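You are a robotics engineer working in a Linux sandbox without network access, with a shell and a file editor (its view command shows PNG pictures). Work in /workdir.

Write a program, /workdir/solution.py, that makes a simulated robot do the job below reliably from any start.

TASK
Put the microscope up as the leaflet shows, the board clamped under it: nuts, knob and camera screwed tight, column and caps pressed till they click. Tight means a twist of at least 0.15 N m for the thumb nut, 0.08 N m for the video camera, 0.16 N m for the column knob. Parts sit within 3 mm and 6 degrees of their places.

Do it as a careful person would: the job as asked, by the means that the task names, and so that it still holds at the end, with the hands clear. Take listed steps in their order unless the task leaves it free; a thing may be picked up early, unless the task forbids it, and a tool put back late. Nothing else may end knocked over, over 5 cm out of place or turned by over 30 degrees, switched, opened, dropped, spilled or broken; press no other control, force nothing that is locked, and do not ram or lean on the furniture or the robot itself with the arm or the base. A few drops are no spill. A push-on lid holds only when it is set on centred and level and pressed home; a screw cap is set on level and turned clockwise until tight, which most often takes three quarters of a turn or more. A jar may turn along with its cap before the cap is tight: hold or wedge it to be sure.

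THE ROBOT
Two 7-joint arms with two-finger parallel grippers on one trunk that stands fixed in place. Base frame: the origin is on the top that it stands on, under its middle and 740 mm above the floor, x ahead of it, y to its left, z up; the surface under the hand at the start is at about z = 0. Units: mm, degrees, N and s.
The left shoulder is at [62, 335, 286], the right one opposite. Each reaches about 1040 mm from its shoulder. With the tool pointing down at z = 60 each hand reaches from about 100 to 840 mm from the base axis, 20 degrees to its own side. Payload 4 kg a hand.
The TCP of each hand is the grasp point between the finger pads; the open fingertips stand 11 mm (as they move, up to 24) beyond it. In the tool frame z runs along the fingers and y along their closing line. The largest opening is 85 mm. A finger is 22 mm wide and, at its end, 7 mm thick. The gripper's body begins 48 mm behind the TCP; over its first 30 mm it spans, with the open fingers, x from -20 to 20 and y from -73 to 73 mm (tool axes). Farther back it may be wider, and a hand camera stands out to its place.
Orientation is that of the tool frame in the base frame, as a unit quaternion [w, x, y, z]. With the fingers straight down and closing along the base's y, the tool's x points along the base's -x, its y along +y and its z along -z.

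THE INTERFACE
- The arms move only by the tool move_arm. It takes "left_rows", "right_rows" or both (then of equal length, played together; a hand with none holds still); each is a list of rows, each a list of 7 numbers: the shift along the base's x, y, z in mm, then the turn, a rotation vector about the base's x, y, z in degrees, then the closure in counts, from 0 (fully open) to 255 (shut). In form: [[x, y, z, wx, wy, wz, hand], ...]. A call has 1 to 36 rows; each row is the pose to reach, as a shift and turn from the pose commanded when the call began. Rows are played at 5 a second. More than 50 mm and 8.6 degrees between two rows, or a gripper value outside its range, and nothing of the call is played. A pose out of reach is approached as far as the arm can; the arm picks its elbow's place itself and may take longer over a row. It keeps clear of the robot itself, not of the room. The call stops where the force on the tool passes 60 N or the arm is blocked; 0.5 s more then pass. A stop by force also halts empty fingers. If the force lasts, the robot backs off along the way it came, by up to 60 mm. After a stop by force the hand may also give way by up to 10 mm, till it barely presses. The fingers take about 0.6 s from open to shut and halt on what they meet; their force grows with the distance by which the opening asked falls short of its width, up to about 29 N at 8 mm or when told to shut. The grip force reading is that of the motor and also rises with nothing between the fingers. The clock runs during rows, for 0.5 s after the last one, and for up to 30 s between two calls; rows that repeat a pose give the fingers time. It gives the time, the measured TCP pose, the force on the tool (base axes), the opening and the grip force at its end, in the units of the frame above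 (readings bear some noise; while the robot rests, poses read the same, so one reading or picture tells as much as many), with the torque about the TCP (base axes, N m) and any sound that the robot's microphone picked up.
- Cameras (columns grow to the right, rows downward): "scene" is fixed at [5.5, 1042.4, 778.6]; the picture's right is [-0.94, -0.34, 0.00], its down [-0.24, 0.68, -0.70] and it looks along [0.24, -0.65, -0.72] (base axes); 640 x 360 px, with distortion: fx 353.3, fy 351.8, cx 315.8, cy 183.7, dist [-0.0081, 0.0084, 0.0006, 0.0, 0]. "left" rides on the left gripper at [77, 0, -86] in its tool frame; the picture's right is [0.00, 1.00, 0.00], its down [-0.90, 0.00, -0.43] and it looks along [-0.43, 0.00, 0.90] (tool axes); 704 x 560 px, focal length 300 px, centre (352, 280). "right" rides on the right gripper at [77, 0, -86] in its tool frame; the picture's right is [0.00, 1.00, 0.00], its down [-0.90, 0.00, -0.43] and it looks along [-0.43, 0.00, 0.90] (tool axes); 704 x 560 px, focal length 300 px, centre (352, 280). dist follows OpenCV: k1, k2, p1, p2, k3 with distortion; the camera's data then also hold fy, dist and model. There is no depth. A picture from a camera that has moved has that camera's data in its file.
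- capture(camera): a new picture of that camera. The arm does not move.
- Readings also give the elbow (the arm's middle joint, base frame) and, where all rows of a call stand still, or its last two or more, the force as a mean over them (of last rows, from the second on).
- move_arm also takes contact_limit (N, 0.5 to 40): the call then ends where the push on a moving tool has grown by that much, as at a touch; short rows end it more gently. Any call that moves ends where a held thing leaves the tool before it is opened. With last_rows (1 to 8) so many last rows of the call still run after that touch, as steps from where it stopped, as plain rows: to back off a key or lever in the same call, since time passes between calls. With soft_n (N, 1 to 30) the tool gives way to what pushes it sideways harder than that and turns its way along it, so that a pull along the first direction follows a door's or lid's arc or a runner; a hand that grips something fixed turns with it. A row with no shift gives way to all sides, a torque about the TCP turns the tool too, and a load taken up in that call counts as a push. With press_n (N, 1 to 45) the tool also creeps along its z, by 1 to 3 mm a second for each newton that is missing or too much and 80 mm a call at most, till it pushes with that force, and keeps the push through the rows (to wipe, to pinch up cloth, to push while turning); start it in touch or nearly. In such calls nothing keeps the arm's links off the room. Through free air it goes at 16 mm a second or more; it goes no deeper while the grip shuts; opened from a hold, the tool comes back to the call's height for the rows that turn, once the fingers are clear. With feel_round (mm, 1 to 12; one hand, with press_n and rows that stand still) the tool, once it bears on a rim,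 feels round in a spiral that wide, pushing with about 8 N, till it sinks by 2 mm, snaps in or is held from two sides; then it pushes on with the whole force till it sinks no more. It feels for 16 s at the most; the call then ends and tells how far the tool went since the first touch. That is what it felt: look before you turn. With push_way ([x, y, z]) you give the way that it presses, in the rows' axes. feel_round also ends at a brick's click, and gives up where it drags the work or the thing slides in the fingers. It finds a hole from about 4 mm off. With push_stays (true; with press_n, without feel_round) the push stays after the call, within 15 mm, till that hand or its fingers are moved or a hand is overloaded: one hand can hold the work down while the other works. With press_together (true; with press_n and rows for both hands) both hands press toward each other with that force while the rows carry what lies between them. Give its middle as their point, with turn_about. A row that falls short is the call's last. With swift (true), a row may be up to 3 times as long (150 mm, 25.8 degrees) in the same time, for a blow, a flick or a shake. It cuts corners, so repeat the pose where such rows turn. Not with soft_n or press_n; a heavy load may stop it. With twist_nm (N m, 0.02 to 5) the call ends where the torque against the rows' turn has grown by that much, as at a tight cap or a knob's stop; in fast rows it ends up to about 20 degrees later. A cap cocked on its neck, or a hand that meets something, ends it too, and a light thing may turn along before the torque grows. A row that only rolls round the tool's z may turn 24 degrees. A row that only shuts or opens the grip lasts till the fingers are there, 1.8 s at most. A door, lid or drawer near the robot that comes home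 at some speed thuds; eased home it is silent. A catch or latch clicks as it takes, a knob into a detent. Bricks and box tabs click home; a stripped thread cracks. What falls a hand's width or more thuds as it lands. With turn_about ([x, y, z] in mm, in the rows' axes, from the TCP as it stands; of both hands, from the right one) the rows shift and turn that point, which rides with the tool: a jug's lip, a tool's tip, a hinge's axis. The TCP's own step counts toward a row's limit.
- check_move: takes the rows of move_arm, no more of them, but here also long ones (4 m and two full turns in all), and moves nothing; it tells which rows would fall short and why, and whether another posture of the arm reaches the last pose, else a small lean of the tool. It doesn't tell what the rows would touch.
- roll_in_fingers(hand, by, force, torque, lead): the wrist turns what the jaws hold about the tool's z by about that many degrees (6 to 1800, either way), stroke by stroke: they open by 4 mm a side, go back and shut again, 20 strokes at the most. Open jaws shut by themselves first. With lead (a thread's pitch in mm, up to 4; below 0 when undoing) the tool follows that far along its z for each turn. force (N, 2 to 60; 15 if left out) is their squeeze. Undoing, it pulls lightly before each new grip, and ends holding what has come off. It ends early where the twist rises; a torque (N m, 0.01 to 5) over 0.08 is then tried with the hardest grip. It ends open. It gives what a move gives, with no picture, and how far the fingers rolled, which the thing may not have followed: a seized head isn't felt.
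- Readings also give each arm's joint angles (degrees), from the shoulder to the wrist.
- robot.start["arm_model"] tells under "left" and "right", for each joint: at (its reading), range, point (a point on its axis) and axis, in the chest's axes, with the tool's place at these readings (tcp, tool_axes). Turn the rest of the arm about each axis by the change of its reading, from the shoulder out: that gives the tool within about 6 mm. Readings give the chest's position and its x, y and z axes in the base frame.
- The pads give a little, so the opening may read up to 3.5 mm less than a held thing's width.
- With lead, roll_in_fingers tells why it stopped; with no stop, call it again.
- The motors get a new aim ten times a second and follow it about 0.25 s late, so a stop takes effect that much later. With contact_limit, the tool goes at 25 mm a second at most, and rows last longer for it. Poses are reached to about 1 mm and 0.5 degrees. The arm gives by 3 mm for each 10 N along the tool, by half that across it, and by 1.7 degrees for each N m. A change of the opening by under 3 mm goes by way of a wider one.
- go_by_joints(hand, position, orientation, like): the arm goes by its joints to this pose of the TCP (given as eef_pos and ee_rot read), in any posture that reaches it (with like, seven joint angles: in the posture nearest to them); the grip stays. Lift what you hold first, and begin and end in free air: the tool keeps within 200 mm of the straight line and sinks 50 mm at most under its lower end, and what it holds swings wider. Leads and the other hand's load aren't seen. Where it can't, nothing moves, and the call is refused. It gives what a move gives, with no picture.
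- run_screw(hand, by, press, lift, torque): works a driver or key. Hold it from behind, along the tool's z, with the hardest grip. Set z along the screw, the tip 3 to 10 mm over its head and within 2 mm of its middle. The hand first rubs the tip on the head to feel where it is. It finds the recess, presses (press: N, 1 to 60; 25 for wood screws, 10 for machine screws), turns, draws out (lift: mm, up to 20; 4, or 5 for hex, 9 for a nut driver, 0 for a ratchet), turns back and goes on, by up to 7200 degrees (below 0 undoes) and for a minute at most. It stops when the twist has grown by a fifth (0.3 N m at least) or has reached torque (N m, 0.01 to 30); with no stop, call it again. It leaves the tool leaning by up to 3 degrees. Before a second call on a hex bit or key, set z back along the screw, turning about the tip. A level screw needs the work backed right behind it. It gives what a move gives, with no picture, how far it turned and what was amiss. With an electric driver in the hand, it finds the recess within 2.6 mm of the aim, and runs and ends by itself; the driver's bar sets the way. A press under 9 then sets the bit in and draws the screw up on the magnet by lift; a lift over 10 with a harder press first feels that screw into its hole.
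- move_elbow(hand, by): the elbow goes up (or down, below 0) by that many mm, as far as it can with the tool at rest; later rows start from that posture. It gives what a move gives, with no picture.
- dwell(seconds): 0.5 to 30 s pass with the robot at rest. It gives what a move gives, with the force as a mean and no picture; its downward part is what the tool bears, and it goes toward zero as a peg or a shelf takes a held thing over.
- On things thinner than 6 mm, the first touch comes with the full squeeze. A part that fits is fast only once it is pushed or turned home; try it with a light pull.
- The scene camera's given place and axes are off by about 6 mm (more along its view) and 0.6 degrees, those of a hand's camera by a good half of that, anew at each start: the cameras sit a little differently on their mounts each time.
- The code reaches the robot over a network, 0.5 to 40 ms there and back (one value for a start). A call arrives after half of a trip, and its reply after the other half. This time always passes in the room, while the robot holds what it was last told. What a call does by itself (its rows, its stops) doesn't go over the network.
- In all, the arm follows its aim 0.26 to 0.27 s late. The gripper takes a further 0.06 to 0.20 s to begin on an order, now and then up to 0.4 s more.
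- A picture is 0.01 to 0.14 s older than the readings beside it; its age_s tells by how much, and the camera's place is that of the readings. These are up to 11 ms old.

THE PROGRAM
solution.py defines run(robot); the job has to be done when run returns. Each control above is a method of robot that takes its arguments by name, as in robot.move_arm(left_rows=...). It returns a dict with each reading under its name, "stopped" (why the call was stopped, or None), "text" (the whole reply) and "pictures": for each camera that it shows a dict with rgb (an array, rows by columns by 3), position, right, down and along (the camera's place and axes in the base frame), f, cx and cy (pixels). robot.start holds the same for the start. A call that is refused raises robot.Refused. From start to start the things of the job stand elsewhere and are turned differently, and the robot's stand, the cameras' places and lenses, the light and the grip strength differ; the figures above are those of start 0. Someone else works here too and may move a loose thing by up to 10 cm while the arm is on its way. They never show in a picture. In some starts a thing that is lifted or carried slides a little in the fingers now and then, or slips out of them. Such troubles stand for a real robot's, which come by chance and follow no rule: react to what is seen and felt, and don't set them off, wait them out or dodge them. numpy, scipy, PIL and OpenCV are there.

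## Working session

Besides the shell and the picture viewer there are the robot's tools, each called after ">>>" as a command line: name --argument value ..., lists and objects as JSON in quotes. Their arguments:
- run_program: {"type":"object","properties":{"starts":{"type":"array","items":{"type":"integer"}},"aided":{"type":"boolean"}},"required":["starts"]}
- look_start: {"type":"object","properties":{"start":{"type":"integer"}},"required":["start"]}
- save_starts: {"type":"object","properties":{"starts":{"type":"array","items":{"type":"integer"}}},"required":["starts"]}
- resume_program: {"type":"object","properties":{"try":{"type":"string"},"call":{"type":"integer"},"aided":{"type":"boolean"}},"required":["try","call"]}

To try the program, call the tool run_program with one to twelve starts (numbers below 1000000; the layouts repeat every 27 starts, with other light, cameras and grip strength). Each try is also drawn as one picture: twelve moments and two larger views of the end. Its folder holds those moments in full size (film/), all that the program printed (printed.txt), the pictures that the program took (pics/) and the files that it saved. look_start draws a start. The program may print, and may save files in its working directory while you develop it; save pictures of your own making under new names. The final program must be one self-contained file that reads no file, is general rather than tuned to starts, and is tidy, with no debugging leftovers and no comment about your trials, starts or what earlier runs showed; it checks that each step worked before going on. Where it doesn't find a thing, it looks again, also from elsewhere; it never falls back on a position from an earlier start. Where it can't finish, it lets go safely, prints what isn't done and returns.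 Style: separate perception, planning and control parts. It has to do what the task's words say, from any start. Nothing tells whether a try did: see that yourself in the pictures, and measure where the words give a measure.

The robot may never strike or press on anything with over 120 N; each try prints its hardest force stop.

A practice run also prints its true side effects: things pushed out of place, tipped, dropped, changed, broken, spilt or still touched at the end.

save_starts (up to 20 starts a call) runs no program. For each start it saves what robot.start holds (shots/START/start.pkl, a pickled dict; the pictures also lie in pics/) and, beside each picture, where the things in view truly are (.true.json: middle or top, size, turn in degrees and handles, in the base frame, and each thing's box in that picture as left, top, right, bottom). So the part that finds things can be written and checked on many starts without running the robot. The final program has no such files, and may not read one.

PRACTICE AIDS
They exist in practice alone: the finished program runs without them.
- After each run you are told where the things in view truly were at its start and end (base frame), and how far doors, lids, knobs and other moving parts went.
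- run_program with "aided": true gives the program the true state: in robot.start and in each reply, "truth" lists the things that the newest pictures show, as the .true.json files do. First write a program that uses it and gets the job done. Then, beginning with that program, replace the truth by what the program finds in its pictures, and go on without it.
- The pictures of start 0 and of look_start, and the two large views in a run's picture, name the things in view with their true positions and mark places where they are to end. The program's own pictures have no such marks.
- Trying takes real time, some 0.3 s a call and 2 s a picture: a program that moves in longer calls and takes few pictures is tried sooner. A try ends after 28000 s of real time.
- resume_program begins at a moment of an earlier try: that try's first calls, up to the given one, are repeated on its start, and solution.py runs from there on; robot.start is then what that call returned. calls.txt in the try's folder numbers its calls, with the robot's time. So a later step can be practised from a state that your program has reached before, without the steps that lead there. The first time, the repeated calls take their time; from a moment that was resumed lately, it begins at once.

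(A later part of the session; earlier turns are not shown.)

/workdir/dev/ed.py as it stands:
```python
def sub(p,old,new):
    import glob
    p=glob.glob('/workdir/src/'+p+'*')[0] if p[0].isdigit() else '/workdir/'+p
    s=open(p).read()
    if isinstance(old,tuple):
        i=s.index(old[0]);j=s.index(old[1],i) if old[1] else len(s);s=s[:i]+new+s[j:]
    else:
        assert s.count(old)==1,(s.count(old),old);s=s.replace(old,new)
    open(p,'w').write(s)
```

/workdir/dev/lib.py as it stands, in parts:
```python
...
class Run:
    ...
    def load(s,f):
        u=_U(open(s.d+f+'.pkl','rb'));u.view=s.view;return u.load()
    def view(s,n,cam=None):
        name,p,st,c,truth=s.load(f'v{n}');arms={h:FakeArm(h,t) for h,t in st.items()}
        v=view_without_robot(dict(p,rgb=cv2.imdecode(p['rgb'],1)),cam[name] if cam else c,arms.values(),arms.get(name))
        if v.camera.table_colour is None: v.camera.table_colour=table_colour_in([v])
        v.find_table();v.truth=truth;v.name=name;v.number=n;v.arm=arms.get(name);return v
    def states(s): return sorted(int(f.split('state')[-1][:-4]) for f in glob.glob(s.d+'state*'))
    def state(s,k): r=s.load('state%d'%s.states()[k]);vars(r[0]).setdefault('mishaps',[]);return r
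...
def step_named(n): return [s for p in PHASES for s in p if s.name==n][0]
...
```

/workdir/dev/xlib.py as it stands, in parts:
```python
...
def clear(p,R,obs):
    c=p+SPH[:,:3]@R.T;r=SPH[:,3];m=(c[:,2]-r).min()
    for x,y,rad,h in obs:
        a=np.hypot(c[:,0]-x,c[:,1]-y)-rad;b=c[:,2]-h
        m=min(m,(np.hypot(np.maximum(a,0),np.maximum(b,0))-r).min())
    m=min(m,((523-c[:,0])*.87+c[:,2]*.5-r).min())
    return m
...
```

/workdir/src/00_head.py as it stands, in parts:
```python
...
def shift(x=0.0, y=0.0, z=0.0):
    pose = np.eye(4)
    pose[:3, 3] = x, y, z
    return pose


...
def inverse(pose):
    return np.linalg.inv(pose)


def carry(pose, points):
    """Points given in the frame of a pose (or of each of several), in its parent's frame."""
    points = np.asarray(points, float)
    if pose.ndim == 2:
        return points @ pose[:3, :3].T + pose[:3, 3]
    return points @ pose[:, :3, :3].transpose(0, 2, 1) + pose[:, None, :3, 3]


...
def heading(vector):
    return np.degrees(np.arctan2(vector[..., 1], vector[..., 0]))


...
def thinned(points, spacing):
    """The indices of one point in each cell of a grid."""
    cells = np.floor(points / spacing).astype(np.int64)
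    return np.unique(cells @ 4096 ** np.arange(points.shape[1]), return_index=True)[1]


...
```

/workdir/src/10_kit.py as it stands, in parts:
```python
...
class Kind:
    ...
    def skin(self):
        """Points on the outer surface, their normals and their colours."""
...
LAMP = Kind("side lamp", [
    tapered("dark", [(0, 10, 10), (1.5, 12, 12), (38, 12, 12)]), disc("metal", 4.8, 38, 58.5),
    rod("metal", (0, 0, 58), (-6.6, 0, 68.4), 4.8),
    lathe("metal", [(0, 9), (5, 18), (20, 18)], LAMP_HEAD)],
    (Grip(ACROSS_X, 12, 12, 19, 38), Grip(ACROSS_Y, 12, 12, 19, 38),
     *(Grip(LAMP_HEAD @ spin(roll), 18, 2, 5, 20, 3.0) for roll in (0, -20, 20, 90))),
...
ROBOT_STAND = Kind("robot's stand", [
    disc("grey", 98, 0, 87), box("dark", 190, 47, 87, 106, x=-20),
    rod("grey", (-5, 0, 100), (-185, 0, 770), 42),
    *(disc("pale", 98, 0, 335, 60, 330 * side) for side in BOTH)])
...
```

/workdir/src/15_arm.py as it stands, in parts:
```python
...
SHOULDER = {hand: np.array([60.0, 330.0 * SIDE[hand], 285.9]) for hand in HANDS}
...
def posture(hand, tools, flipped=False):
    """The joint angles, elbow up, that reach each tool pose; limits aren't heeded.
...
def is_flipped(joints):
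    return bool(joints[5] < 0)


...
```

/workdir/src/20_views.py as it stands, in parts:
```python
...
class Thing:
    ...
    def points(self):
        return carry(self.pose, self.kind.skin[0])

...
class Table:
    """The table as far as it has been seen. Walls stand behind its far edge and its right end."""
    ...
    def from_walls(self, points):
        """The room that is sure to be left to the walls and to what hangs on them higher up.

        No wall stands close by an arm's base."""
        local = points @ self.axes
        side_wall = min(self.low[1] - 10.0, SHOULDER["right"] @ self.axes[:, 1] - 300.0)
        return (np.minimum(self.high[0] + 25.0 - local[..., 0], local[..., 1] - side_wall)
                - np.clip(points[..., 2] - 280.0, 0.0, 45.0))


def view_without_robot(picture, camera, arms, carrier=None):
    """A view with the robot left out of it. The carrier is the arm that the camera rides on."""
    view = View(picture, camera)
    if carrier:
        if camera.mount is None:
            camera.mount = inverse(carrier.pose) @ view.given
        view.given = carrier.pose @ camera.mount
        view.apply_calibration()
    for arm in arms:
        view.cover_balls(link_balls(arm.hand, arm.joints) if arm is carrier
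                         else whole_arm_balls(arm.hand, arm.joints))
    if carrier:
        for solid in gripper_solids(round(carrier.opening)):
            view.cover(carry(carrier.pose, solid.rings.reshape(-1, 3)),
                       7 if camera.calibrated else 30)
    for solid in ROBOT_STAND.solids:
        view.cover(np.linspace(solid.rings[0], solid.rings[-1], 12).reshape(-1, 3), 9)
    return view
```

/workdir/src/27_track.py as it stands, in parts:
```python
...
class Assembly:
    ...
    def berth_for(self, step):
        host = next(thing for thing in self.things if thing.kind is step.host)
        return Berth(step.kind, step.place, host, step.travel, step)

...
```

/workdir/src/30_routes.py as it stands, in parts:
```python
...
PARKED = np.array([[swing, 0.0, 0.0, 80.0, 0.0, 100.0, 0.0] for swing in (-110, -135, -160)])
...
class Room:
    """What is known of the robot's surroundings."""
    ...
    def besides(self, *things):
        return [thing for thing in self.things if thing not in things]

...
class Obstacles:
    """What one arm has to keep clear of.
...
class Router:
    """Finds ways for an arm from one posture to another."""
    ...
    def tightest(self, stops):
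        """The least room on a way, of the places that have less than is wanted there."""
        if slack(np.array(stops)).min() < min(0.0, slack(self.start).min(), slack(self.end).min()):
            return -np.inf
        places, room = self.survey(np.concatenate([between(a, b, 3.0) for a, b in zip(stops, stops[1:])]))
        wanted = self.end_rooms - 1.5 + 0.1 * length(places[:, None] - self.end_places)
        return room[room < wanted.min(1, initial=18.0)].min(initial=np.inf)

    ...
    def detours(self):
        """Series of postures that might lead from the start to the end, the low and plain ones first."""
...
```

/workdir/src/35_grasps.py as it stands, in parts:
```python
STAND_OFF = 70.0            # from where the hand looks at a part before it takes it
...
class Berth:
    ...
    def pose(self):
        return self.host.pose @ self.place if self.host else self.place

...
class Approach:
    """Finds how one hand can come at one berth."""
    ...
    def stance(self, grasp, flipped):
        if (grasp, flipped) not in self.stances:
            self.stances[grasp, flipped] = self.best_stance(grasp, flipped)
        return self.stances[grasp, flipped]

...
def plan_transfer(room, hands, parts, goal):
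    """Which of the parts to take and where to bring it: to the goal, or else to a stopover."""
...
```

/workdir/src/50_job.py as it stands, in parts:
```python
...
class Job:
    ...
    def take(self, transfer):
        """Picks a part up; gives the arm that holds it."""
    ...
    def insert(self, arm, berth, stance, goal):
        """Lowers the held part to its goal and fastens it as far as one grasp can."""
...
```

>>> run_program --starts '[108,109,110,111,112,113,114,116,117,118]'

```text
start 108: the program ran to its end; ended at 2169 s after 1187 calls; force stops 0; side effects: none; picture: runs/030_start108/film.png
truly, at the start (base frame, mm): microscope foot middle [308.0, 325.0, 20.0], turned -88.0 degrees; stage plate middle [462.0, 434.0, 6.0], turned -79.0 degrees; logic board middle [310.0, 616.0, 15.0], turned -103.0 degrees; board clamp middle [106.0, 454.0, 5.0], turned 111.0 degrees; column spacer middle [365.0, 513.0, 12.0], turned -51.0 degrees; board clamp middle [243.0, 482.0, 5.0], turned -58.0 degrees; column spacer middle [152.0, 667.0, 12.0], turned 135.0 degrees; ring light middle [285.0, 141.0, 12.0], turned 22.0 degrees; lens arm middle [154.0, -110.0, 15.0], turned -70.0 degrees; zoom lens middle [178.0, 191.0, 38.0], turned -157.0 degrees; screen bracket middle [406.0, 66.0, 10.0], turned -96.0 degrees; small screen middle [472.0, -19.0, 55.0], turned -90.0 degrees; side lamp middle [246.0, 0.0, 8.0], turned 6.0 degrees; side lamp middle [548.0, 32.0, 8.0], turned 25.0 degrees; thumb nut middle [236.0, 783.0, 7.0], turned -12.0 degrees; dimmer cap middle [153.0, 279.0, 8.0], turned 154.0 degrees
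truly, at the end (base frame, mm): microscope foot middle [308.0, 326.0, 20.0], turned -88.0 degrees; stage plate middle [293.0, 326.0, 20.0], turned 92.0 degrees; logic board middle [292.0, 327.0, 25.0], turned -88.0 degrees; board clamp middle [294.0, 288.0, 27.0], turned -88.0 degrees; column spacer middle [363.0, 328.0, 134.0], turned -87.0 degrees; board clamp middle [291.0, 363.0, 27.0], turned 92.0 degrees; column spacer middle [363.0, 328.0, 56.0], turned 93.0 degrees; ring light middle [320.0, 326.0, 80.0], turned -87.0 degrees; lens arm middle [323.0, 326.0, 106.0], turned -87.0 degrees; zoom lens middle [293.0, 325.0, 111.0], turned -74.0 degrees; screen bracket middle [365.0, 279.0, 155.0], turned -88.0 degrees; small screen middle [366.0, 238.0, 195.0], turned -88.0 degrees; side lamp middle [295.0, 257.0, 51.0], turned -88.0 degrees; side lamp middle [291.0, 395.0, 51.0], turned 92.0 degrees; thumb nut middle [294.0, 284.0, 38.0], turned -86.0 degrees; dimmer cap middle [253.0, 252.0, 22.0], turned 174.0 degrees
The microscope is put up. END t 2169 cpu 106 mb 328

start 109: the program ran to its end; ended at 1819 s after 951 calls; force stops 0; side effects: none; picture: runs/030_start109/film.png
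truly, at the start (base frame, mm): microscope foot middle [300.0, 671.0, 20.0], turned 180.0 degrees; stage plate middle [250.0, 920.0, 6.0], turned -90.0 degrees; logic board middle [194.0, 1051.0, 15.0], turned -98.0 degrees; board clamp middle [310.0, 1147.0, 5.0], turned 37.0 degrees; column spacer middle [142.0, 690.0, 12.0], turned 73.0 degrees; board clamp middle [87.0, 926.0, 5.0], turned -6.0 degrees; column spacer middle [324.0, 1019.0, 12.0], turned 168.0 degrees; ring light middle [65.0, 549.0, 12.0], turned -44.0 degrees; lens arm middle [612.0, 439.0, 15.0], turned 114.0 degrees; zoom lens middle [250.0, 398.0, 38.0], turned 156.0 degrees; screen bracket middle [371.0, 462.0, 10.0], turned -58.0 degrees; small screen middle [477.0, 390.0, 55.0], turned -90.0 degrees; side lamp middle [335.0, 320.0, 8.0], turned -169.0 degrees; side lamp middle [454.0, 709.0, 8.0], turned 123.0 degrees; thumb nut middle [358.0, 1154.0, 7.0], turned -167.0 degrees; dimmer cap middle [404.0, 778.0, 8.0], turned -46.0 degrees
truly, at the end (base frame, mm): microscope foot middle [300.0, 671.0, 20.0], turned 180.0 degrees; stage plate middle [300.0, 686.0, 20.0], turned 180.0 degrees; column spacer middle [300.0, 616.0, 134.0], turned 180.0 degrees; ring light middle [300.0, 658.0, 79.0], turned 180.0 degrees; lens arm middle [300.0, 655.0, 106.0], turned 180.0 degrees; zoom lens middle [300.0, 686.0, 111.0], turned -157.0 degrees; screen bracket middle [250.0, 616.0, 155.0], turned 179.0 degrees; small screen middle [477.0, 390.0, 55.0], turned -90.0 degrees; side lamp middle [335.0, 320.0, 8.0], turned -169.0 degrees; side lamp middle [454.0, 709.0, 8.0], turned 123.0 degrees; thumb nut middle [342.0, 685.0, 38.0], turned -125.0 degrees; dimmer cap middle [228.0, 728.0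, 22.0], turned 3.0 degrees; thumb nut middle [258.0, 686.0, 38.0], turned 139.0 degrees; dimmer cap middle [372.0, 727.0, 22.0], turned -56.0 degrees; video camera middle [444.0, 268.0, 21.0], turned 101.0 degrees; column knob middle [299.0, 616.0, 179.0], turned -38.0 degrees
Not done: video camera, right side lamp, END t 1819 cpu 122 mb 687

start 110: the program ran to its end; ended at 2126 s after 1098 calls; force stops 1, the hardest at 60 N; side effects: none; picture: runs/030_start110/film.png
truly, at the start (base frame, mm): microscope foot middle [266.0, -186.0, 20.0], turned -92.0 degrees; stage plate middle [263.0, 34.0, 6.0], turned -92.0 degrees; column spacer middle [477.0, 214.0, 12.0], turned 135.0 degrees; column spacer middle [555.0, 102.0, 12.0], turned 132.0 degrees; ring light middle [207.0, -364.0, 12.0], turned 116.0 degrees; lens arm middle [380.0, -425.0, 15.0], turned -150.0 degrees; zoom lens middle [102.0, -494.0, 38.0], turned 23.0 degrees; screen bracket middle [412.0, -137.0, 10.0], turned -96.0 degrees; small screen middle [477.0, -510.0, 55.0], turned -90.0 degrees; side lamp middle [194.0, -512.0, 9.0], turned 60.0 degrees; side lamp middle [482.0, -90.0, 8.0], turned 63.0 degrees; thumb nut middle [391.0, 142.0, 7.0], turned 76.0 degrees; dimmer cap middle [329.0, 112.0, 8.0], turned -128.0 degrees; thumb nut middle [440.0, 279.0, 7.0], turned -113.0 degrees; dimmer cap middle [478.0, -228.0, 8.0], turned 41.0 degrees; column middle [458.0, 80.0, 8.0], turned 1.0 degrees
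truly, at the end (base frame, mm): microscope foot middle [265.0, -185.0, 20.0], turned -92.0 degrees; stage plate middle [251.0, -184.0, 20.0], turned -92.0 degrees; logic board middle [251.0, -184.0, 25.0], turned -92.0 degrees; board clamp middle [249.0, -223.0, 27.0], turned -92.0 degrees; column spacer middle [320.0, -187.0, 56.0], turned -91.0 degrees; board clamp middle [252.0, -146.0, 27.0], turned 88.0 degrees; column spacer middle [320.0, -187.0, 134.0], turned 89.0 degrees; ring light middle [278.0, -187.0, 79.0], turned -91.0 degrees; lens arm middle [281.0, -187.0, 106.0], turned -91.0 degrees; zoom lens middle [251.0, -186.0, 111.0], turned -175.0 degrees; screen bracket middle [319.0, -236.0, 155.0], turned -91.0 degrees; small screen middle [318.0, -277.0, 195.0], turned -91.0 degrees; side lamp middle [248.0, -254.0, 51.0], turned -92.0 degrees; side lamp middle [252.0, -116.0, 51.0], turned 88.0 degrees; thumb nut middle [252.0, -143.0, 38.0], turned 23.0 degrees; dimmer cap middle [211.0, -112.0, 22.0], turned -141.0 degrees
The microscope is put up. END t 2126 cpu 170 mb 293

start 111: the program ran to its end; ended at 3 s after 2 calls; force stops 0; side effects: none; picture: runs/030_start111/film.png
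truly, at the start (base frame, mm): microscope foot middle [310.0, -137.0, 20.0], turned -50.0 degrees; stage plate middle [157.0, -26.0, 6.0], turned -60.0 degrees; logic board middle [38.0, 105.0, 15.0], turned -20.0 degrees; board clamp middle [241.0, 23.0, 5.0], turned -41.0 degrees; column spacer middle [120.0, -156.0, 12.0], turned -157.0 degrees; board clamp middle [309.0, 65.0, 5.0], turned 119.0 degrees; column spacer middle [7.0, -97.0, 12.0], turned -105.0 degrees; ring light middle [404.0, -285.0, 12.0], turned 127.0 degrees; lens arm middle [520.0, -352.0, 15.0], turned -39.0 degrees; zoom lens middle [430.0, -452.0, 38.0], turned 82.0 degrees; screen bracket middle [566.0, -228.0, 10.0], turned -45.0 degrees; small screen middle [705.0, -257.0, 55.0], turned -47.0 degrees; side lamp middle [496.0, -65.0, 8.0], turned 152.0 degrees; side lamp middle [472.0, -135.0, 8.0], turned 25.0 degrees; thumb nut middle [381.0, -19.0, 7.0], turned 69.0 degrees; dimmer cap middle [84.0, 242.0, 8.0], turned -50.0 degrees
truly, at the end (base frame, mm): microscope foot middle [310.0, -137.0, 20.0], turned -50.0 degrees; stage plate middle [157.0, -26.0, 6.0], turned -60.0 degrees; logic board middle [38.0, 105.0, 15.0], turned -20.0 degrees; board clamp middle [241.0, 23.0, 5.0], turned -41.0 degrees; column spacer middle [120.0, -156.0, 12.0], turned -157.0 degrees; board clamp middle [309.0, 65.0, 5.0], turned 119.0 degrees; column spacer middle [7.0, -97.0, 12.0], turned -105.0 degrees; ring light middle [404.0, -285.0, 12.0], turned 127.0 degrees; lens arm middle [520.0, -352.0, 15.0], turned -39.0 degrees; zoom lens middle [430.0, -452.0, 38.0], turned 82.0 degrees; screen bracket middle [566.0, -228.0, 10.0], turned -45.0 degrees; small screen middle [705.0, -257.0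, 55.0], turned -47.0 degrees; side lamp middle [496.0, -65.0, 8.0], turned 152.0 degrees; side lamp middle [472.0, -135.0, 8.0], turned 25.0 degrees; thumb nut middle [381.0, -19.0, 7.0], turned 69.0 degrees; dimmer cap middle [84.0, 242.0, 8.0], turned -50.0 degrees
Not done: stage plate, logic board, righ END t 3 cpu 7 mb 132

start 112: the program ran to its end; ended at 2580 s after 1303 calls; force stops 0; side effects: none; picture: runs/030_start112/film.png
truly, at the start (base frame, mm): microscope foot middle [391.0, 355.0, 20.0], turned 95.0 degrees; stage plate middle [202.0, 271.0, 6.0], turned 127.0 degrees; logic board middle [213.0, 590.0, 15.0], turned -112.0 degrees; board clamp middle [240.0, 393.0, 5.0], turned 113.0 degrees; column spacer middle [353.0, 554.0, 12.0], turned 41.0 degrees; board clamp middle [579.0, 575.0, 5.0], turned 108.0 degrees; column spacer middle [150.0, 380.0, 12.0], turned 123.0 degrees; ring light middle [259.0, 131.0, 12.0], turned 90.0 degrees; lens arm middle [381.0, 175.0, 15.0], turned 157.0 degrees; zoom lens middle [554.0, 50.0, 38.0], turned -14.0 degrees; screen bracket middle [464.0, -115.0, 10.0], turned 177.0 degrees; small screen middle [477.0, -10.0, 55.0], turned -90.0 degrees; side lamp middle [39.0, 108.0, 8.0], turned -109.0 degrees; side lamp middle [435.0, 63.0, 10.0], turned 33.0 degrees; thumb nut middle [337.0, 682.0, 7.0], turned -41.0 degrees; dimmer cap middle [78.0, 649.0, 8.0], turned 33.0 degrees
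truly, at the end (base frame, mm): microscope foot middle [391.0, 355.0, 20.0], turned 95.0 degrees; stage plate middle [406.0, 357.0, 20.0], turned 95.0 degrees; logic board middle [406.0, 357.0, 25.0], turned 95.0 degrees; board clamp middle [409.0, 319.0, 27.0], turned -86.0 degrees; column spacer middle [336.0, 351.0, 56.0], turned 95.0 degrees; board clamp middle [403.0, 395.0, 27.0], turned 95.0 degrees; column spacer middle [336.0, 351.0, 134.0], turned 95.0 degrees; ring light middle [379.0, 354.0, 79.0], turned 95.0 degrees; lens arm middle [376.0, 354.0, 106.0], turned 95.0 degrees; zoom lens middle [407.0, 357.0, 111.0], turned 74.0 degrees; screen bracket middle [332.0, 400.0, 155.0], turned 95.0 degrees; small screen middle [330.0, 441.0, 195.0], turned -85.0 degrees; side lamp middle [412.0, 288.0, 51.0], turned -85.0 degrees; side lamp middle [398.0, 446.0, 22.0], turned 94.0 degrees; thumb nut middle [410.0, 315.0, 38.0], turned -117.0 degrees; dimmer cap middle [454.0, 288.0, 22.0], turned -67.0 degrees
The microscope is put up. END t 2580 cpu 186 mb 311

start 113: the program ran to its end; ended at 2543 s after 1385 calls; force stops 0; side effects: none; picture: runs/030_start113/film.png
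truly, at the start (base frame, mm): microscope foot middle [178.0, 144.0, 20.0], turned 162.0 degrees; stage plate middle [237.0, 324.0, 6.0], turned -3.0 degrees; logic board middle [254.0, 421.0, 15.0], turned -108.0 degrees; board clamp middle [342.0, 399.0, 5.0], turned 93.0 degrees; column spacer middle [393.0, 331.0, 12.0], turned 120.0 degrees; column spacer middle [250.0, 564.0, 12.0], turned -90.0 degrees; ring light middle [407.0, 101.0, 12.0], turned -166.0 degrees; lens arm middle [130.0, -58.0, 15.0], turned -115.0 degrees; zoom lens middle [259.0, -244.0, 38.0], turned 86.0 degrees; screen bracket middle [547.0, -258.0, 10.0], turned -38.0 degrees; small screen middle [427.0, -263.0, 55.0], turned -94.0 degrees; side lamp middle [245.0, -45.0, 8.0], turned 40.0 degrees; side lamp middle [196.0, -162.0, 8.0], turned 114.0 degrees; thumb nut middle [292.0, 498.0, 7.0], turned -151.0 degrees; dimmer cap middle [409.0, 440.0, 8.0], turned -32.0 degrees; thumb nut middle [440.0, 215.0, 7.0], turned 157.0 degrees
truly, at the end (base frame, mm): microscope foot middle [177.0, 143.0, 20.0], turned 161.0 degrees; stage plate middle [182.0, 157.0, 20.0], turned 161.0 degrees; logic board middle [182.0, 157.0, 25.0], turned 161.0 degrees; board clamp middle [145.0, 169.0, 27.0], turned 161.0 degrees; column spacer middle [160.0, 91.0, 134.0], turned -18.0 degrees; board clamp middle [218.0, 145.0, 27.0], turned -19.0 degrees; column spacer middle [160.0, 91.0, 56.0], turned 162.0 degrees; ring light middle [173.0, 131.0, 79.0], turned 162.0 degrees; lens arm middle [172.0, 128.0, 106.0], turned 162.0 degrees; zoom lens middle [181.0, 158.0, 111.0], turned -169.0 degrees; screen bracket middle [113.0, 106.0, 155.0], turned 162.0 degrees; small screen middle [427.0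, -263.0, 55.0], turned -93.0 degrees; side lamp middle [247.0, 135.0, 51.0], turned -19.0 degrees; side lamp middle [196.0, -162.0, 8.0], turned 114.0 degrees; thumb nut middle [222.0, 144.0, 38.0], turned 160.0 degrees; dimmer cap middle [127.0, 220.0, 22.0], turned 25.0 degrees
== right side lamp call 1355 t 2543 cpu END t 2543 cpu 109 mb 325

start 114: the program ran to its end; ended at 2017 s after 1070 calls; force stops 0; side effects: none; picture: runs/030_start114/film.png
truly, at the start (base frame, mm): microscope foot middle [202.0, -75.0, 20.0], turned -129.0 degrees; stage plate middle [208.0, 124.0, 6.0], turned 173.0 degrees; logic board middle [265.0, 214.0, 15.0], turned -96.0 degrees; board clamp middle [456.0, -91.0, 5.0], turned 61.0 degrees; column spacer middle [80.0, 194.0, 12.0], turned 65.0 degrees; board clamp middle [454.0, -24.0, 5.0], turned 43.0 degrees; column spacer middle [244.0, 369.0, 12.0], turned -84.0 degrees; ring light middle [253.0, -252.0, 12.0], turned -98.0 degrees; lens arm middle [286.0, -350.0, 15.0], turned -90.0 degrees; zoom lens middle [361.0, -517.0, 38.0], turned -176.0 degrees; screen bracket middle [384.0, -329.0, 10.0], turned -89.0 degrees; small screen middle [463.0, -418.0, 55.0], turned -90.0 degrees; side lamp middle [361.0, -456.0, 8.0], turned -66.0 degrees; side lamp middle [275.0, -434.0, 8.0], turned 17.0 degrees; thumb nut middle [519.0, 332.0, 7.0], turned -68.0 degrees; dimmer cap middle [357.0, -73.0, 8.0], turned -70.0 degrees
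truly, at the end (base frame, mm): microscope foot middle [203.0, -74.0, 20.0], turned -129.0 degrees; stage plate middle [191.0, -64.0, 20.0], turned -129.0 degrees; logic board middle [191.0, -64.0, 25.0], turned -129.0 degrees; board clamp middle [215.0, -34.0, 27.0], turned 51.0 degrees; column spacer middle [245.0, -108.0, 56.0], turned 51.0 degrees; board clamp middle [167.0, -93.0, 27.0], turned -129.0 degrees; column spacer middle [245.0, -108.0, 134.0], turned -129.0 degrees; ring light middle [212.0, -82.0, 79.0], turned -129.0 degrees; lens arm middle [214.0, -84.0, 106.0], turned -129.0 degrees; zoom lens middle [191.0, -65.0, 111.0], turned -17.0 degrees; screen bracket middle [214.0, -146.0, 155.0], turned -129.0 degrees; side lamp middle [147.0, -118.0, 51.0], turned -129.0 degrees; thumb nut middle [164.0, -97.0, 38.0], turned 179.0 degrees; dimmer cap middle [113.0, -93.0, 22.0], turned -37.0 degrees; dimmer cap middle [204.0, 18.0, 22.0], turned 51.0 degrees; column middle [245.0, -108.0, 95.0], turned -129.0 degrees
The microscope is put up. END t 2017 cpu 78 mb 307

start 116: the program ran to its end; ended at 433 s after 269 calls; force stops 0; side effects: none; picture: runs/030_start116/film.png
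truly, at the start (base frame, mm): microscope foot middle [221.0, -46.0, 20.0], turned 73.0 degrees; stage plate middle [255.0, 199.0, 6.0], turned 8.0 degrees; logic board middle [236.0, 341.0, 15.0], turned -59.0 degrees; board clamp middle [60.0, 251.0, 5.0], turned 104.0 degrees; column spacer middle [533.0, 332.0, 12.0], turned 133.0 degrees; board clamp middle [468.0, 366.0, 5.0], turned 44.0 degrees; column spacer middle [428.0, 12.0, 12.0], turned 178.0 degrees; ring light middle [283.0, -215.0, 12.0], turned -90.0 degrees; lens arm middle [287.0, -290.0, 15.0], turned -97.0 degrees; zoom lens middle [237.0, -433.0, 38.0], turned 93.0 degrees; screen bracket middle [635.0, -346.0, 10.0], turned -90.0 degrees; small screen middle [475.0, -276.0, 55.0], turned -89.0 degrees; side lamp middle [175.0, -305.0, 9.0], turned 122.0 degrees; side lamp middle [382.0, -178.0, 8.0], turned 174.0 degrees; thumb nut middle [367.0, 3.0, 7.0], turned -176.0 degrees; thumb nut middle [336.0, 416.0, 7.0], turned -29.0 degrees
truly, at the end (base frame, mm): microscope foot middle [221.0, -46.0, 20.0], turned 73.0 degrees; stage plate middle [235.0, -50.0, 20.0], turned 73.0 degrees; logic board middle [235.0, -50.0, 25.0], turned 73.0 degrees; board clamp middle [60.0, 251.0, 5.0], turned 104.0 degrees; column spacer middle [533.0, 332.0, 12.0], turned 133.0 degrees; board clamp middle [246.0, -13.0, 27.0], turned 73.0 degrees; column spacer middle [428.0, 12.0, 12.0], turned 178.0 degrees; lens arm middle [287.0, -290.0, 15.0], turned -97.0 degrees; zoom lens middle [237.0, -433.0, 38.0], turned 93.0 degrees; screen bracket middle [635.0, -346.0, 10.0], turned -90.0 degrees; small screen middle [475.0, -276.0, 55.0], turned -89.0 degrees; side lamp middle [382.0, -178.0, 8.0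], turned 174.0 degrees; thumb nut middle [367.0, 3.0, 7.0], turned -176.0 degrees; dimmer cap middle [82.0, 9.0, 8.0], turned -106.0 degrees; thumb nut middle [336.0, 416.0, 7.0], turned -29.0 degrees; dimmer cap middle [382.0, 328.0, 8.0], turned 31.0 degrees
== left board clamp call 269 t 433 cpu 4 END t 433 cpu 43 mb 307

start 117: the program ran to its end; ended at 2567 s after 1255 calls; force stops 0; side effects: none; picture: runs/030_start117/film.png
truly, at the start (base frame, mm): microscope foot middle [329.0, -138.0, 20.0], turned -45.0 degrees; stage plate middle [105.0, -125.0, 6.0], turned 65.0 degrees; logic board middle [95.0, 69.0, 15.0], turned -52.0 degrees; board clamp middle [16.0, 221.0, 5.0], turned -180.0 degrees; column spacer middle [178.0, -18.0, 12.0], turned -44.0 degrees; board clamp middle [215.0, -188.0, 5.0], turned -69.0 degrees; column spacer middle [313.0, 37.0, 12.0], turned 102.0 degrees; ring light middle [429.0, -274.0, 12.0], turned -73.0 degrees; lens arm middle [437.0, -575.0, 15.0], turned -30.0 degrees; zoom lens middle [348.0, -441.0, 38.0], turned -121.0 degrees; screen bracket middle [536.0, -218.0, 10.0], turned -62.0 degrees; small screen middle [698.0, -235.0, 55.0], turned -45.0 degrees; side lamp middle [461.0, -51.0, 9.0], turned -112.0 degrees; side lamp middle [603.0, -357.0, 8.0], turned 102.0 degrees; thumb nut middle [210.0, 176.0, 7.0], turned -41.0 degrees; dimmer cap middle [58.0, 190.0, 8.0], turned -123.0 degrees
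truly, at the end (base frame, mm): microscope foot middle [333.0, -128.0, 20.0], turned -48.0 degrees; stage plate middle [322.0, -138.0, 20.0], turned 133.0 degrees; logic board middle [322.0, -138.0, 25.0], turned -47.0 degrees; column spacer middle [374.0, -91.0, 56.0], turned -47.0 degrees; board clamp middle [348.0, -167.0, 27.0], turned -47.0 degrees; column spacer middle [374.0, -91.0, 134.0], turned 133.0 degrees; ring light middle [342.0, -120.0, 80.0], turned -47.0 degrees; lens arm middle [345.0, -118.0, 106.0], turned -47.0 degrees; zoom lens middle [322.0, -138.0, 111.0], turned -63.0 degrees; screen bracket middle [407.0, -127.0, 155.0], turned -48.0 degrees; small screen middle [698.0, -235.0, 55.0], turned -45.0 degrees; side lamp middle [235.0, 77.0, 8.0], turned 62.0 degrees; side lamp middle [368.0, -190.0, 51.0], turned -48.0 degrees; thumb nut middle [351.0, -169.0, 38.0], turned -115.0 degrees; dimmer cap middle [243.0, -113.0, 22.0], turned 116.0 degrees; thumb nut middle [294.0, -107.0, 38.0], turned 171.0 degrees
== left side lamp call 1255 t 2567 cpu 2 END t 2567 cpu 206 mb 698

start 118: the program ran to its end; ended at 2362 s after 1242 calls; force stops 0; side effects: none; picture: runs/030_start118/film.png
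truly, at the start (base frame, mm): microscope foot middle [286.0, -91.0, 20.0], turned -100.0 degrees; stage plate middle [266.0, 408.0, 6.0], turned 58.0 degrees; logic board middle [272.0, 238.0, 15.0], turned -75.0 degrees; board clamp middle [132.0, 32.0, 5.0], turned 104.0 degrees; column spacer middle [472.0, 182.0, 12.0], turned -82.0 degrees; board clamp middle [456.0, -23.0, 5.0], turned 27.0 degrees; column spacer middle [397.0, 394.0, 12.0], turned -31.0 degrees; ring light middle [251.0, -269.0, 12.0], turned -98.0 degrees; lens arm middle [299.0, -392.0, 15.0], turned -162.0 degrees; screen bracket middle [126.0, -93.0, 10.0], turned 80.0 degrees; small screen middle [477.0, -410.0, 55.0], turned -90.0 degrees; side lamp middle [444.0, -95.0, 8.0], turned 68.0 degrees; side lamp middle [411.0, -354.0, 8.0], turned -142.0 degrees; thumb nut middle [121.0, 179.0, 7.0], turned 1.0 degrees; dimmer cap middle [280.0, 96.0, 8.0], turned -21.0 degrees; thumb nut middle [77.0, 153.0, 7.0], turned -179.0 degrees
truly, at the end (base frame, mm): microscope foot middle [285.0, -91.0, 20.0], turned -101.0 degrees; stage plate middle [270.0, -88.0, 20.0], turned -101.0 degrees; logic board middle [270.0, -88.0, 25.0], turned -101.0 degrees; board clamp middle [278.0, -51.0, 27.0], turned 79.0 degrees; column spacer middle [339.0, -102.0, 134.0], turned -101.0 degrees; ring light middle [297.0, -94.0, 80.0], turned -101.0 degrees; lens arm middle [300.0, -94.0, 106.0], turned -101.0 degrees; zoom lens middle [270.0, -88.0, 111.0], turned -70.0 degrees; screen bracket middle [329.0, -150.0, 155.0], turned -101.0 degrees; small screen middle [320.0, -190.0, 195.0], turned -101.0 degrees; side lamp middle [284.0, -21.0, 51.0], turned 79.0 degrees; side lamp middle [257.0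, -156.0, 51.0], turned -101.0 degrees; thumb nut middle [262.0, -130.0, 38.0], turned -60.0 degrees; dimmer cap middle [243.0, -10.0, 22.0], turned -32.0 degrees; thumb nut middle [278.0, -47.0, 38.0], turned 116.0 degrees; dimmer cap middle [215.0, -151.0, 22.0], turned 37.0 degrees
The microscope is put up. END t 2362 cpu 138 mb 311
```

```bash
cd /workdir; ./tr 030 | cut -c1-700; cat runs/030_start111/log.txt | cut -c1-200 | head
```

```text
start108: left side lamp: the part lies differently than it was seen|
start109: left thumb nut: the left arm has no clear way|video camera: the part has come off its thread|2 video camera: no hand can bring the part to its place|Giving up: the video camera couldn't be fitted.|
start110: 
start111: 2 Giving up: the left arm can't get out of the way.|
start112: 2 screen bracket: the part is no longer where it was seen|screen bracket: no hand can bring the part to its place|right side lamp: the part is no longer where it was seen|2 right side lamp: the part doesn't sit in its place|screen: the part lies differently than it was seen|
start113: left thumb nut: the fingers didn't get hold of the part|left thumb nut: the part lies differently than it was seen|6 right side lamp: the right arm has no clear way|
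start114: 
start116: 7 left board clamp: the fingers didn't get hold of the part|
start117: left board clamp: the board clamp slipped out of the fingers|left board clamp: no hand can bring the part to its place|column: the column slipped out of the fingers|column knob: the microscope wasn't where it was seen|right side lamp: the part doesn't sit in its place|6 left side lamp: the left arm has no clear way|
start118: right thumb nut: the part is no longer where it was seen|column knob: the part doesn't go into its place|
   #1 1 l 1x[ 0. 0. 10.2 0. 0. 0. 0. ]  -> [541.1  50.2 345.6] F [ 0.8  0.5 -0.9] Tz 0.02 op 85.0 g0 q3 -18  
   #2 3 r 6x[ 0. 0. 102.1 0. -0. -0. 0. ]  -> [ 465.2 -280.1  344.1] F [0.1 0.  0.3] Tz 0.00 op 85.1 g0 q3 -84  
Giving up: the left arm can't get out of the way.
Giving up: the left arm can't get out of the way.
Not done: stage plate, logic board, right board clamp, left board clamp, right thumb nut, left thumb nut, right dimmer cap, left dimmer cap, column, lower spacer, ring light, lens arm, upper spacer, s
END t 3 cpu 7 mb 132
```

```bash
cd /workdir && cat > ctx <<'E'
#!/bin/bash
# ctx run regex before after [width]
grep -m${6:-1} -B$3 -A$4 "$2" /workdir/runs/$1/log.txt | sed 's/  */ /g; s/\[ /[/g; s/ \]/]/g; s/\. / /g; s/\.\]/]/g; s/-0 /0 /g' | cut -c1-${5:-150}
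E
chmod +x ctx; ./ctx 030_start113 "no clear way" 6 6; echo; ./ctx 030_start117 "no clear way" 6 4; echo; ./ctx 030_start109 "no clear way" 5 3; python - <<'E'
exec(open('dev/lib.py').read())
R=Run('030_start111');V=[R.view(n) for n in (1,2,3)];tb=Table(V);print(heading(tb.axes[:,0]),tb.low,tb.high,SHOULDER['left']@tb.axes)
E
```

```text
 #1129 2074 r 15x[-1.4 -33.4 -48.1 0.1 0 0.1 171] conta=3.5 -> [433.3 -143.9 55.7] F [-0.4 -0.2 0.1] Tz 0.00 op 27.5 g0 q3 0 
 #1130 2075 r 1x[-0.3 -0.3 0.3 0 0 0 171] -> [432 -144 55.8] F [0 -0.2 -1] Tz -0.04 op 27.5 g0 q3 0 
 #1131 2076 r 1x[0.6 -0.2 0.3 0 0 0 171] -> [433.1 -144.7 55.7] F [0 0.2 -0.2] Tz -0.01 op 27.5 g0 q3 0 
 #1132 2077 r 3x[-0.3 -2 -2.8 0.1 0 0.1 171] conta=3.5 -> [433.8 -147 53.3] F [0 0.2 0.3] Tz -0.01 op 27.5 g0 q3 0 
 #1133 2078 r 1x[0 0 0 0 0 0 255] -> [433.9 -146.9 53.5] F [0.6 0.4 0] Tz 0.00 op 12.0 g30 q3 0 
 #1134 2081 r 15x[0 0 58 0 0 0 255] conta=9.0 -> [433.5 -146.6 111.5] F [1 -0.6 -0.6] Tz -0.02 op 12.0 g30 q3 -1 
right side lamp: the right arm has no clear way
 #1135 2088 r J -> [271.5 130.1 121.9] F [0 0.4 1.4] Tz -0.02 op 12.0 g30 q3 0 
 held v90 side lamp True marks 0.37 0.37 0.37 0.37 delta [1.4 0 0.1 -0.1 -2.3 0]
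 measure v90 foot True marks 0.62 0.62 delta [-2.9 0.4 0 0 0 -0.1]
 #1137 2089 r 2x[3.9 -2.7 -23 1.1 2 -0.1 255] -> [275.5 127.4 99.3] F [-0.3 1.1 0.2] Tz 0.01 op 12.0 g30 q3 -1 
 #1138 2090 r 4x[-0.1 0 -15.4 -0.4 0.3 -0.1 255] conta=3.5 -> [275.5 127.2 82.4] F [0.3 -0.4 -0.8] Tz -0.02 op 12.0 g30 q3 -1 
 #1139 2091 r 1x[0 0.1 1 -0.1 -0.1 -0.1 255] -> [275.6 127.2 84.1] F [0.3 0.2 -0.2] Tz 0.02 op 12.0 g30 q3 -1 

 #1245 2546 r J -> [210.8 104.8 190.1] F [-0.1 -0.8 -0.5] Tz -0.01 op 27.8 g0 q3 -2 
 #1246 2548 r J -> [457.4 -147 261] F [-0.4 0.1 -0.5] Tz -0.05 op 27.8 g0 q3 -1 
 #1247 2551 r J -> [437.9 -473.1 329.7] F [0.7 -0.3 -0.2] Tz 0.00 op 27.8 g0 q3 0 
 #1248 2554 r J -> [209.2 -659.7 393.7] F [-0.3 0.2 0.3] Tz 0.03 op 27.8 g0 q3 4 
 #1249 2557 r J -> [-45.3 -621.5 451.3] F [-0.5 0.2 0] Tz -0.02 op 27.8 g0 q3 22 
 #1250 2558 l 1x[0 0 0 0 0 0 0] -> [-44.6 621.4 451.9] F [-0.2 0.2 0.3] Tz -0.02 op 85.2 g0 q3 9 
left side lamp: the left arm has no clear way
== left side lamp call 1250 t 2558 cpu 201
 PLAN left side lamp left cost 12.4 w 12 z [0 -42 -91] tip [0 8.1 30.9] from [240 80 7.8] 0s
 #1251 2560 l 1x[0 0 0 0 0 0 0] -> [-44.6 621.4 451.9] F [0.7 0.1 -0.1] Tz 0.00 op 85.2 g0 q3 9 
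left side lamp: the left arm has no clear way

 #304 588 l 8x[-9.3 -25.6 12.6 0 0 0 255] conta=7.0 -> [331.4 1070.1 322.8] F [0.1 0.4 -0.6] Tz -0.03 op 24.9 g31 q3 -2 
 #305 592 l J -> [138.7 480.7 475.8] F [0.2 0 -0.8] Tz 0.01 op 24.9 g31 q3 1 
 #306 593 l J -> [141.4 479.7 475.5] F [0.2 -0.2 -1.5] Tz -0.03 op 24.9 g31 q3 1 
 REFUSED go_by_joints [-62.1 44.8 0 48.9 -17.1 116.9 -31] it found no way there; nothing moved
 #307 595 l 8x[-9 -16.6 23.3 0 0 0 255] conta=7.0 -> [131.5 462.9 498.6] F [-0.3 0.2 -1.3] Tz -0.01 op 24.9 g31 q3 1 
left thumb nut: the left arm has no clear way
 #308 599 l J -> [477.2 391.1 384.1] F [0 -0.2 -0.1] Tz -0.04 op 24.9 g31 q3 -1 
 #309 602 l J -> [436.7 -88.8 73.8] F [0.4 0 -0.3] Tz 0.00 op 24.9 g31 q3 -1 
 held v41 thumb nut True marks 0.90 0.90 0.90 0.90 delta [0.1 0.1 0.2 0.7 -0.3 -0]
46.0 [ -207.22 -1079.76] [535.04 172.02] [279.06 186.08]
```

```bash
cd /workdir && python - <<'E'
exec(open('dev/ed.py').read())
sub('20',('        side_wall = min(','def view_without_robot'),'''        far_wall = max(self.high[0] + 25.0, SHOULDER["left"] @ self.axes[:, 0] + 315.0)
        side_wall = min(self.low[1] - 10.0, SHOULDER["right"] @ self.axes[:, 1] - 315.0)
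        return (np.minimum(far_wall - local[..., 0], local[..., 1] - side_wall)
                - np.clip(points[..., 2] - 280.0, 0.0, 45.0))


''')
E
cat > dev/rt.py <<'E'
exec(open('dev/lib.py').read());np.set_printoptions(precision=0)
def show(r):
    print(r.start,r.end,r.end_rooms,[round(float(max(-999,min(99,r.tightest([r.start,*d,r.end]))))) for d in r.detours()])
R=Run('030_start111');V=[R.view(n) for n in (1,2,3)];room=Room(Table(V),[Thing(ROBOT_STAND,np.eye(4))]);st=R.load('v1')[2]
j=st['left'][0];show(Router(Obstacles(room,'left',st['right'][0]),j,PARKED[0],85))
R=Run('030_start117');room,A,*_=R.state(-1);room.mishaps.clear();goal=A.berth_for(step_named('left side lamp'))
tr=plan_transfer(room,{'left':.5,'right':0},[t for t in room.besides(*A.things) if t.kind is LAMP],goal);print(tr.hand,room.table.high[0]-SHOULDER['left']@room.table.axes[:,0])
show(Router(Obstacles(room,'left'),PARKED[0],posture(tr.hand,tr.part.pose@tr.take.likeness@tr.grasp.tool@shift(z=-STAND_OFF),is_flipped(tr.take.joints)),85))
R=Run('030_start113');room,A,*_=R.state([k for k,n in enumerate(R.states()) if n<1134][-1]);goal=A.berth_for(step_named('right side lamp'))
tr=plan_transfer(room,{'left':.5,'right':0},[t for t in room.besides(*A.things) if t.kind is LAMP],goal);print(tr.hand,tr.goal is goal,tr.cost)
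ob=Obstacles(room,tr.hand,without=[tr.part]);f=is_flipped(tr.take.joints);put=Approach(ob,tr.goal).stance(tr.grasp,f)
P=carry(inverse(tr.grasp.tool),LAMP.skin[0]);load=np.insert(P[thinned(P,12.0)],3,8.0,axis=1)
show(Router(ob,posture(tr.hand,shift(z=58)@tr.part.pose@tr.grasp.tool,f),posture(tr.hand,shift(z=58)@tr.goal.pose@tr.grasp.tool,f),12,load))
E
python dev/rt.py; grep -h REFUSED runs/030*/log.txt | sed 's/  */ /g' | cut -c1-130 | sort | uniq -c | sort -rn | head -12; ./sm 030_start113 "right side lamp" | grep -E "PLAN|:" | head -8
```

```text
[ 22.  37. -18.  52.  11.  93. 144.] [-110.    0.    0.   80.    0.  100.    0.] [15. 25.] [-666, -666, -666, -666, -666, -666, -681, 99, 99, 99, -666, 99, -672, -666, 99, -672, -666, 99, -672, -666, 99, -672, -666, 99, -672, -666, 99, -672, -681, 99, -689, -681, 99, -689, -681, 99, -689]
left 276.79608858857085
[-110.    0.    0.   80.    0.  100.    0.] [  39.   73.    0.   58.  169. -111.   -8.] [25. 25.] [-999, -999, -999, -999, -999, -999, -999, -999, -999, -999, -999, -999, -999, -999, -999, -999, -999, -999, -999, -999, -999, -999, -999, 2, -584, -999, 2, -584, -999, 2, -584]
right True 6.820951432748272
[43. 46.  0. 87. 24. 76. 31.] [104.  52.   0.  72.  30.  78.  46.] [17.  4.] [-35, -32, -33, -33, -34, -35, -999, -4, 1, -999, -33, -4, -4, -40, -4, -3, -22, -4, -3]
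      6  REFUSED go_by_joints [103.6 51.5 0. 72. 29.9 78.7 46.1] it found no way there; nothing moved
      6  REFUSED go_by_joints [103.6 51.4 0. 72.3 29.9 78.4 46.1] it found no way there; nothing moved
      6  REFUSED go_by_joints [103.6 51.4 0. 72.3 29.8 78.2 46.2] it found no way there; nothing moved
      6  REFUSED go_by_joints [103.6 51.3 0. 72.5 30. 78.1 46.1] it found no way there; nothing moved
      6  REFUSED go_by_joints [103.6 51.2 0. 72.5 29.8 78. 46.3] it found no way there; nothing moved
      1  REFUSED go_by_joints [-62.8 62.6 0. 45. 3.6 74.4 57.1] it found no way there; nothing moved
      1  REFUSED go_by_joints [-62.5 51. 0. 36.3 1.5 93.7 56.2] it found no way there; nothing moved
      1  REFUSED go_by_joints [-62.1 44.8 0. 48.9 -17.1 116.9 -31. ] it found no way there; nothing moved
      1  REFUSED go_by_joints [ 74.3 53.3 0. 23.6 14.8 98.1 110. ] it found no way there; nothing moved
      1  REFUSED go_by_joints [ 74.2 61.8 0. 17.1 14.8 96.1 109.6] it found no way there; nothing moved
 PLAN right side lamp VIA [433.5 -153.2 4.5] left cost 16.1 w 12 z [0 -82 -57] tip [0 0.5 28] from [249.1 -44.4 7.8] 14s
 PLAN right side lamp right cost 7.3 w 12 z [-57 0 -82] tip [-1.7 0 28.3] from [433.3 -162.4 43.8] 3s
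right side lamp: the right arm has no clear way
 PLAN right side lamp right cost 6.7 w 12 z [-57 0 -82] tip [-1.7 0 28.3] from [254.9 134.2 53.3] 2s
right side lamp: the right arm has no clear way
 PLAN right side lamp right cost 6.7 w 12 z [-57 0 -82] tip [-1.7 0 28.3] from [254.8 134.4 53.3] 2s
right side lamp: the right arm has no clear way
 PLAN right side lamp right cost 6.7 w 12 z [-57 0 -82] tip [-1.7 0 28.3] from [254.6 133.8 53.3] 2s
```

```bash
cd /workdir && ./lg 030_start109 296 304 130; grep -l "REFUSED.* 74.3" runs/030*/log.txt; ./ctx 030_start110 "over the limit\|force on the tool\|passed\|60 N" 4 4; grep "^   #" runs/030_start110/log.txt | grep -v -E "TOUCH|TWIST|it sank|q3 -?[0-9]+ *('.*')?$" | sed 's/  */ /g' | cut -c1-200 | head -5; grep -i -n -m3 "force" runs/030_start110/calls.txt | cut -c1-300; ./ctx 030_start116 "didn't get hold" 10 1
```

```text
 #296 572 l 1x[-4.3 5.8 -6.7 0 0.2 0.1 134] -> [362.8 1113 79.3] F [-0.4 0.4 -0.5] Tz -0.01 op 40.6 g0 q3 -1 
 #297 576 l 15x[-4.1 32.7 -47.5 -0.1 -0.3 0 134] conta=3.5 -> [358.6 1145.7 31.3] F [0 0.8 -0.7] Tz 0.03 op 40.6 g0 q3 -3 
 #298 577 l 4x[-0.2 2.3 -2.8 0.2 0.1 -0.1 134] conta=3.5 -> [359.5 1148.2 29] F [0 -0.9 -0.4] Tz -0.01 op 40.6 g0 q3 -3 
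 #299 578 l 1x[0 0 0 0 0 0 255] -> [359.5 1148.2 29] F [-0.6 -0.8 0.3] Tz -0.01 op 24.9 g31 q3 -3 
 #300 581 l 12x[0 0 45 0 0 0 255] conta=9.0 -> [358.6 1147.8 72.9] F [0.1 0.3 -1] Tz 0.02 op 24.9 g31 q3 -4 
 #301 582 l J -> [357.7 1141.4 129] F [-1.2 -0.5 -0.2] Tz 0.02 op 24.9 g30 q3 0 
 REFUSED go_by_joints [-62.8 62.6 0 45 3.6 74.4 57.1] it found no way there; nothing moved
 #302 584 l 8x[-8.7 -23.7 16.2 0 0 0 255] conta=7.0 -> [349.3 1118.4 146.9] F [-0.1 0.2 0.7] Tz 0.00 op 24.9 g31 q3 0 
 #303 586 l J -> [340.1 1096.2 308.8] F [0.7 -0.1 -1.2] Tz 0.00 op 24.9 g31 q3 -2 
 REFUSED go_by_joints [-62.5 51 0 36.3 1.5 93.7 56.2] it found no way there; nothing moved
 #304 588 l 8x[-9.3 -25.6 12.6 0 0 0 255] conta=7.0 -> [331.4 1070.1 322.8] F [0.1 0.4 -0.6] Tz -0.03 op 24.9 g31 q3 -2 
runs/030_start108/log.txt
 #1035 2008 r J -> [582.8 -268.2 454.4] F [0.1 -0.2 -0.1] Tz -0.01 op 28.0 g0 q3 4 
 #1036 2011 r J -> [449.4 -573.3 466.8] F [0.5 1.6 -0.8] Tz 0.00 op 28.0 g0 q3 1 
 #1037 2015 r J -> [-44.8 -621.3 451.7] F [-0.2 0.2 0.6] Tz 0.02 op 28.0 g0 q3 14 
 #1038 2016 l 1x[0 0 0 0 0 0 0] -> [-44.6 621.2 451.8] F [-0.6 -0.3 0.3] Tz 0.00 op 85.2 g0 q3 17 
 #1039 2020 l J -> [324 637.5 296.5] F [-2 -4.2 7.9] Tz 0.11 op 82.7 g0 q3 10 the force on the tool passed its limit at 60 N (the readings 
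 #1040 2021 l 2x[-27.6 -1.2 11.6 -0.1 2.1 7.4 0] -> [297.1 637.9 305.3] F [2.1 0.5 2.4] Tz -0.04 op 85.8 g0 q3 12 
 #1041 2022 l J -> [298.6 637.8 310.4] F [0.9 -0.9 1.1] Tz 0.00 op 85.1 g0 q3 1 
 #1042 2026 l J -> [508.9 198.1 309.9] F [0.5 0.4 0.3] Tz 0.02 op 85.1 g0 q3 0 
 #1043 2029 l J -> [508.2 199.5 67] F [0 1.1 -0.3] Tz -0.02 op 85.1 g0 q3 -1 
 #1039 2020 l J -> [324. 637.5 296.5] F [-2. -4.2 7.9] Tz 0.11 op 82.7 g0 q3 10 the force on the tool passed its limit at 60 N (the readings 
 #158 317 r 1x[0 2.9 -8.6 -0.2 -0.1 0 159] -> [59.7 245.2 44.7] F [0.4 0.1 -0.4] Tz -0.04 op 32.0 g0 q3 1 
 #159 318 r 1x[0 2.9 -8.6 -0.2 -0.1 0 159] -> [59.7 245.2 44.7] F [-0.5 -0.7 0.1] Tz 0.02 op 32.0 g0 q3 1 
 #160 318 r 1x[0 2.9 -8.6 -0.2 -0.1 0 159] -> [59.7 245.2 44.7] F [-0.2 -0.3 0.8] Tz 0.04 op 32.0 g0 q3 1 
 #161 319 r 1x[0 2.9 -8.6 -0.2 -0.1 0 159] -> [59.7 245.2 44.7] F [-0.3 0.6 0.9] Tz 0.01 op 32.0 g0 q3 1 
 #162 320 r 1x[0 2.9 -8.6 -0.2 -0.1 0 159] -> [59.7 245.2 44.7] F [-0.2 0 0.2] Tz -0.02 op 32.0 g0 q3 1 
 #163 320 r 1x[0 2.9 -8.6 -0.2 -0.1 0 159] -> [59.7 245.2 44.7] F [0.1 0.3 -1.1] Tz 0.03 op 32.0 g0 q3 1 
 #164 321 r 1x[0 2.9 -8.6 -0.2 -0.1 0 159] -> [59.7 245.2 44.7] F [-0.5 0.1 0] Tz 0.00 op 32.0 g0 q3 1 
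 #165 322 r 15x[-0.2 5.5 -17 -0.3 -0.1 -0.1 159] conta=3.5 -> [59.7 245.2 44.7] F [-0.3 -0.4 0.2] Tz -0.01 op 32.0 g0 q3 1 
 #166 323 r 1x[0 0 0 0 0 0 159] -> [59.7 245.2 44.7] F [0.5 0.1 -0.3] Tz -0.04 op 32.0 g0 q3 1 
 #167 325 r 9x[4.5 -17.9 67.5 0 0 0 159] -> [63 226.4 112] F [0.1 -0.5 0.1] Tz -0.05 op 32.0 g0 q3 3 
left board clamp: the fingers didn't get hold of the part
== left board clamp call 167 t 325 cpu 38
```

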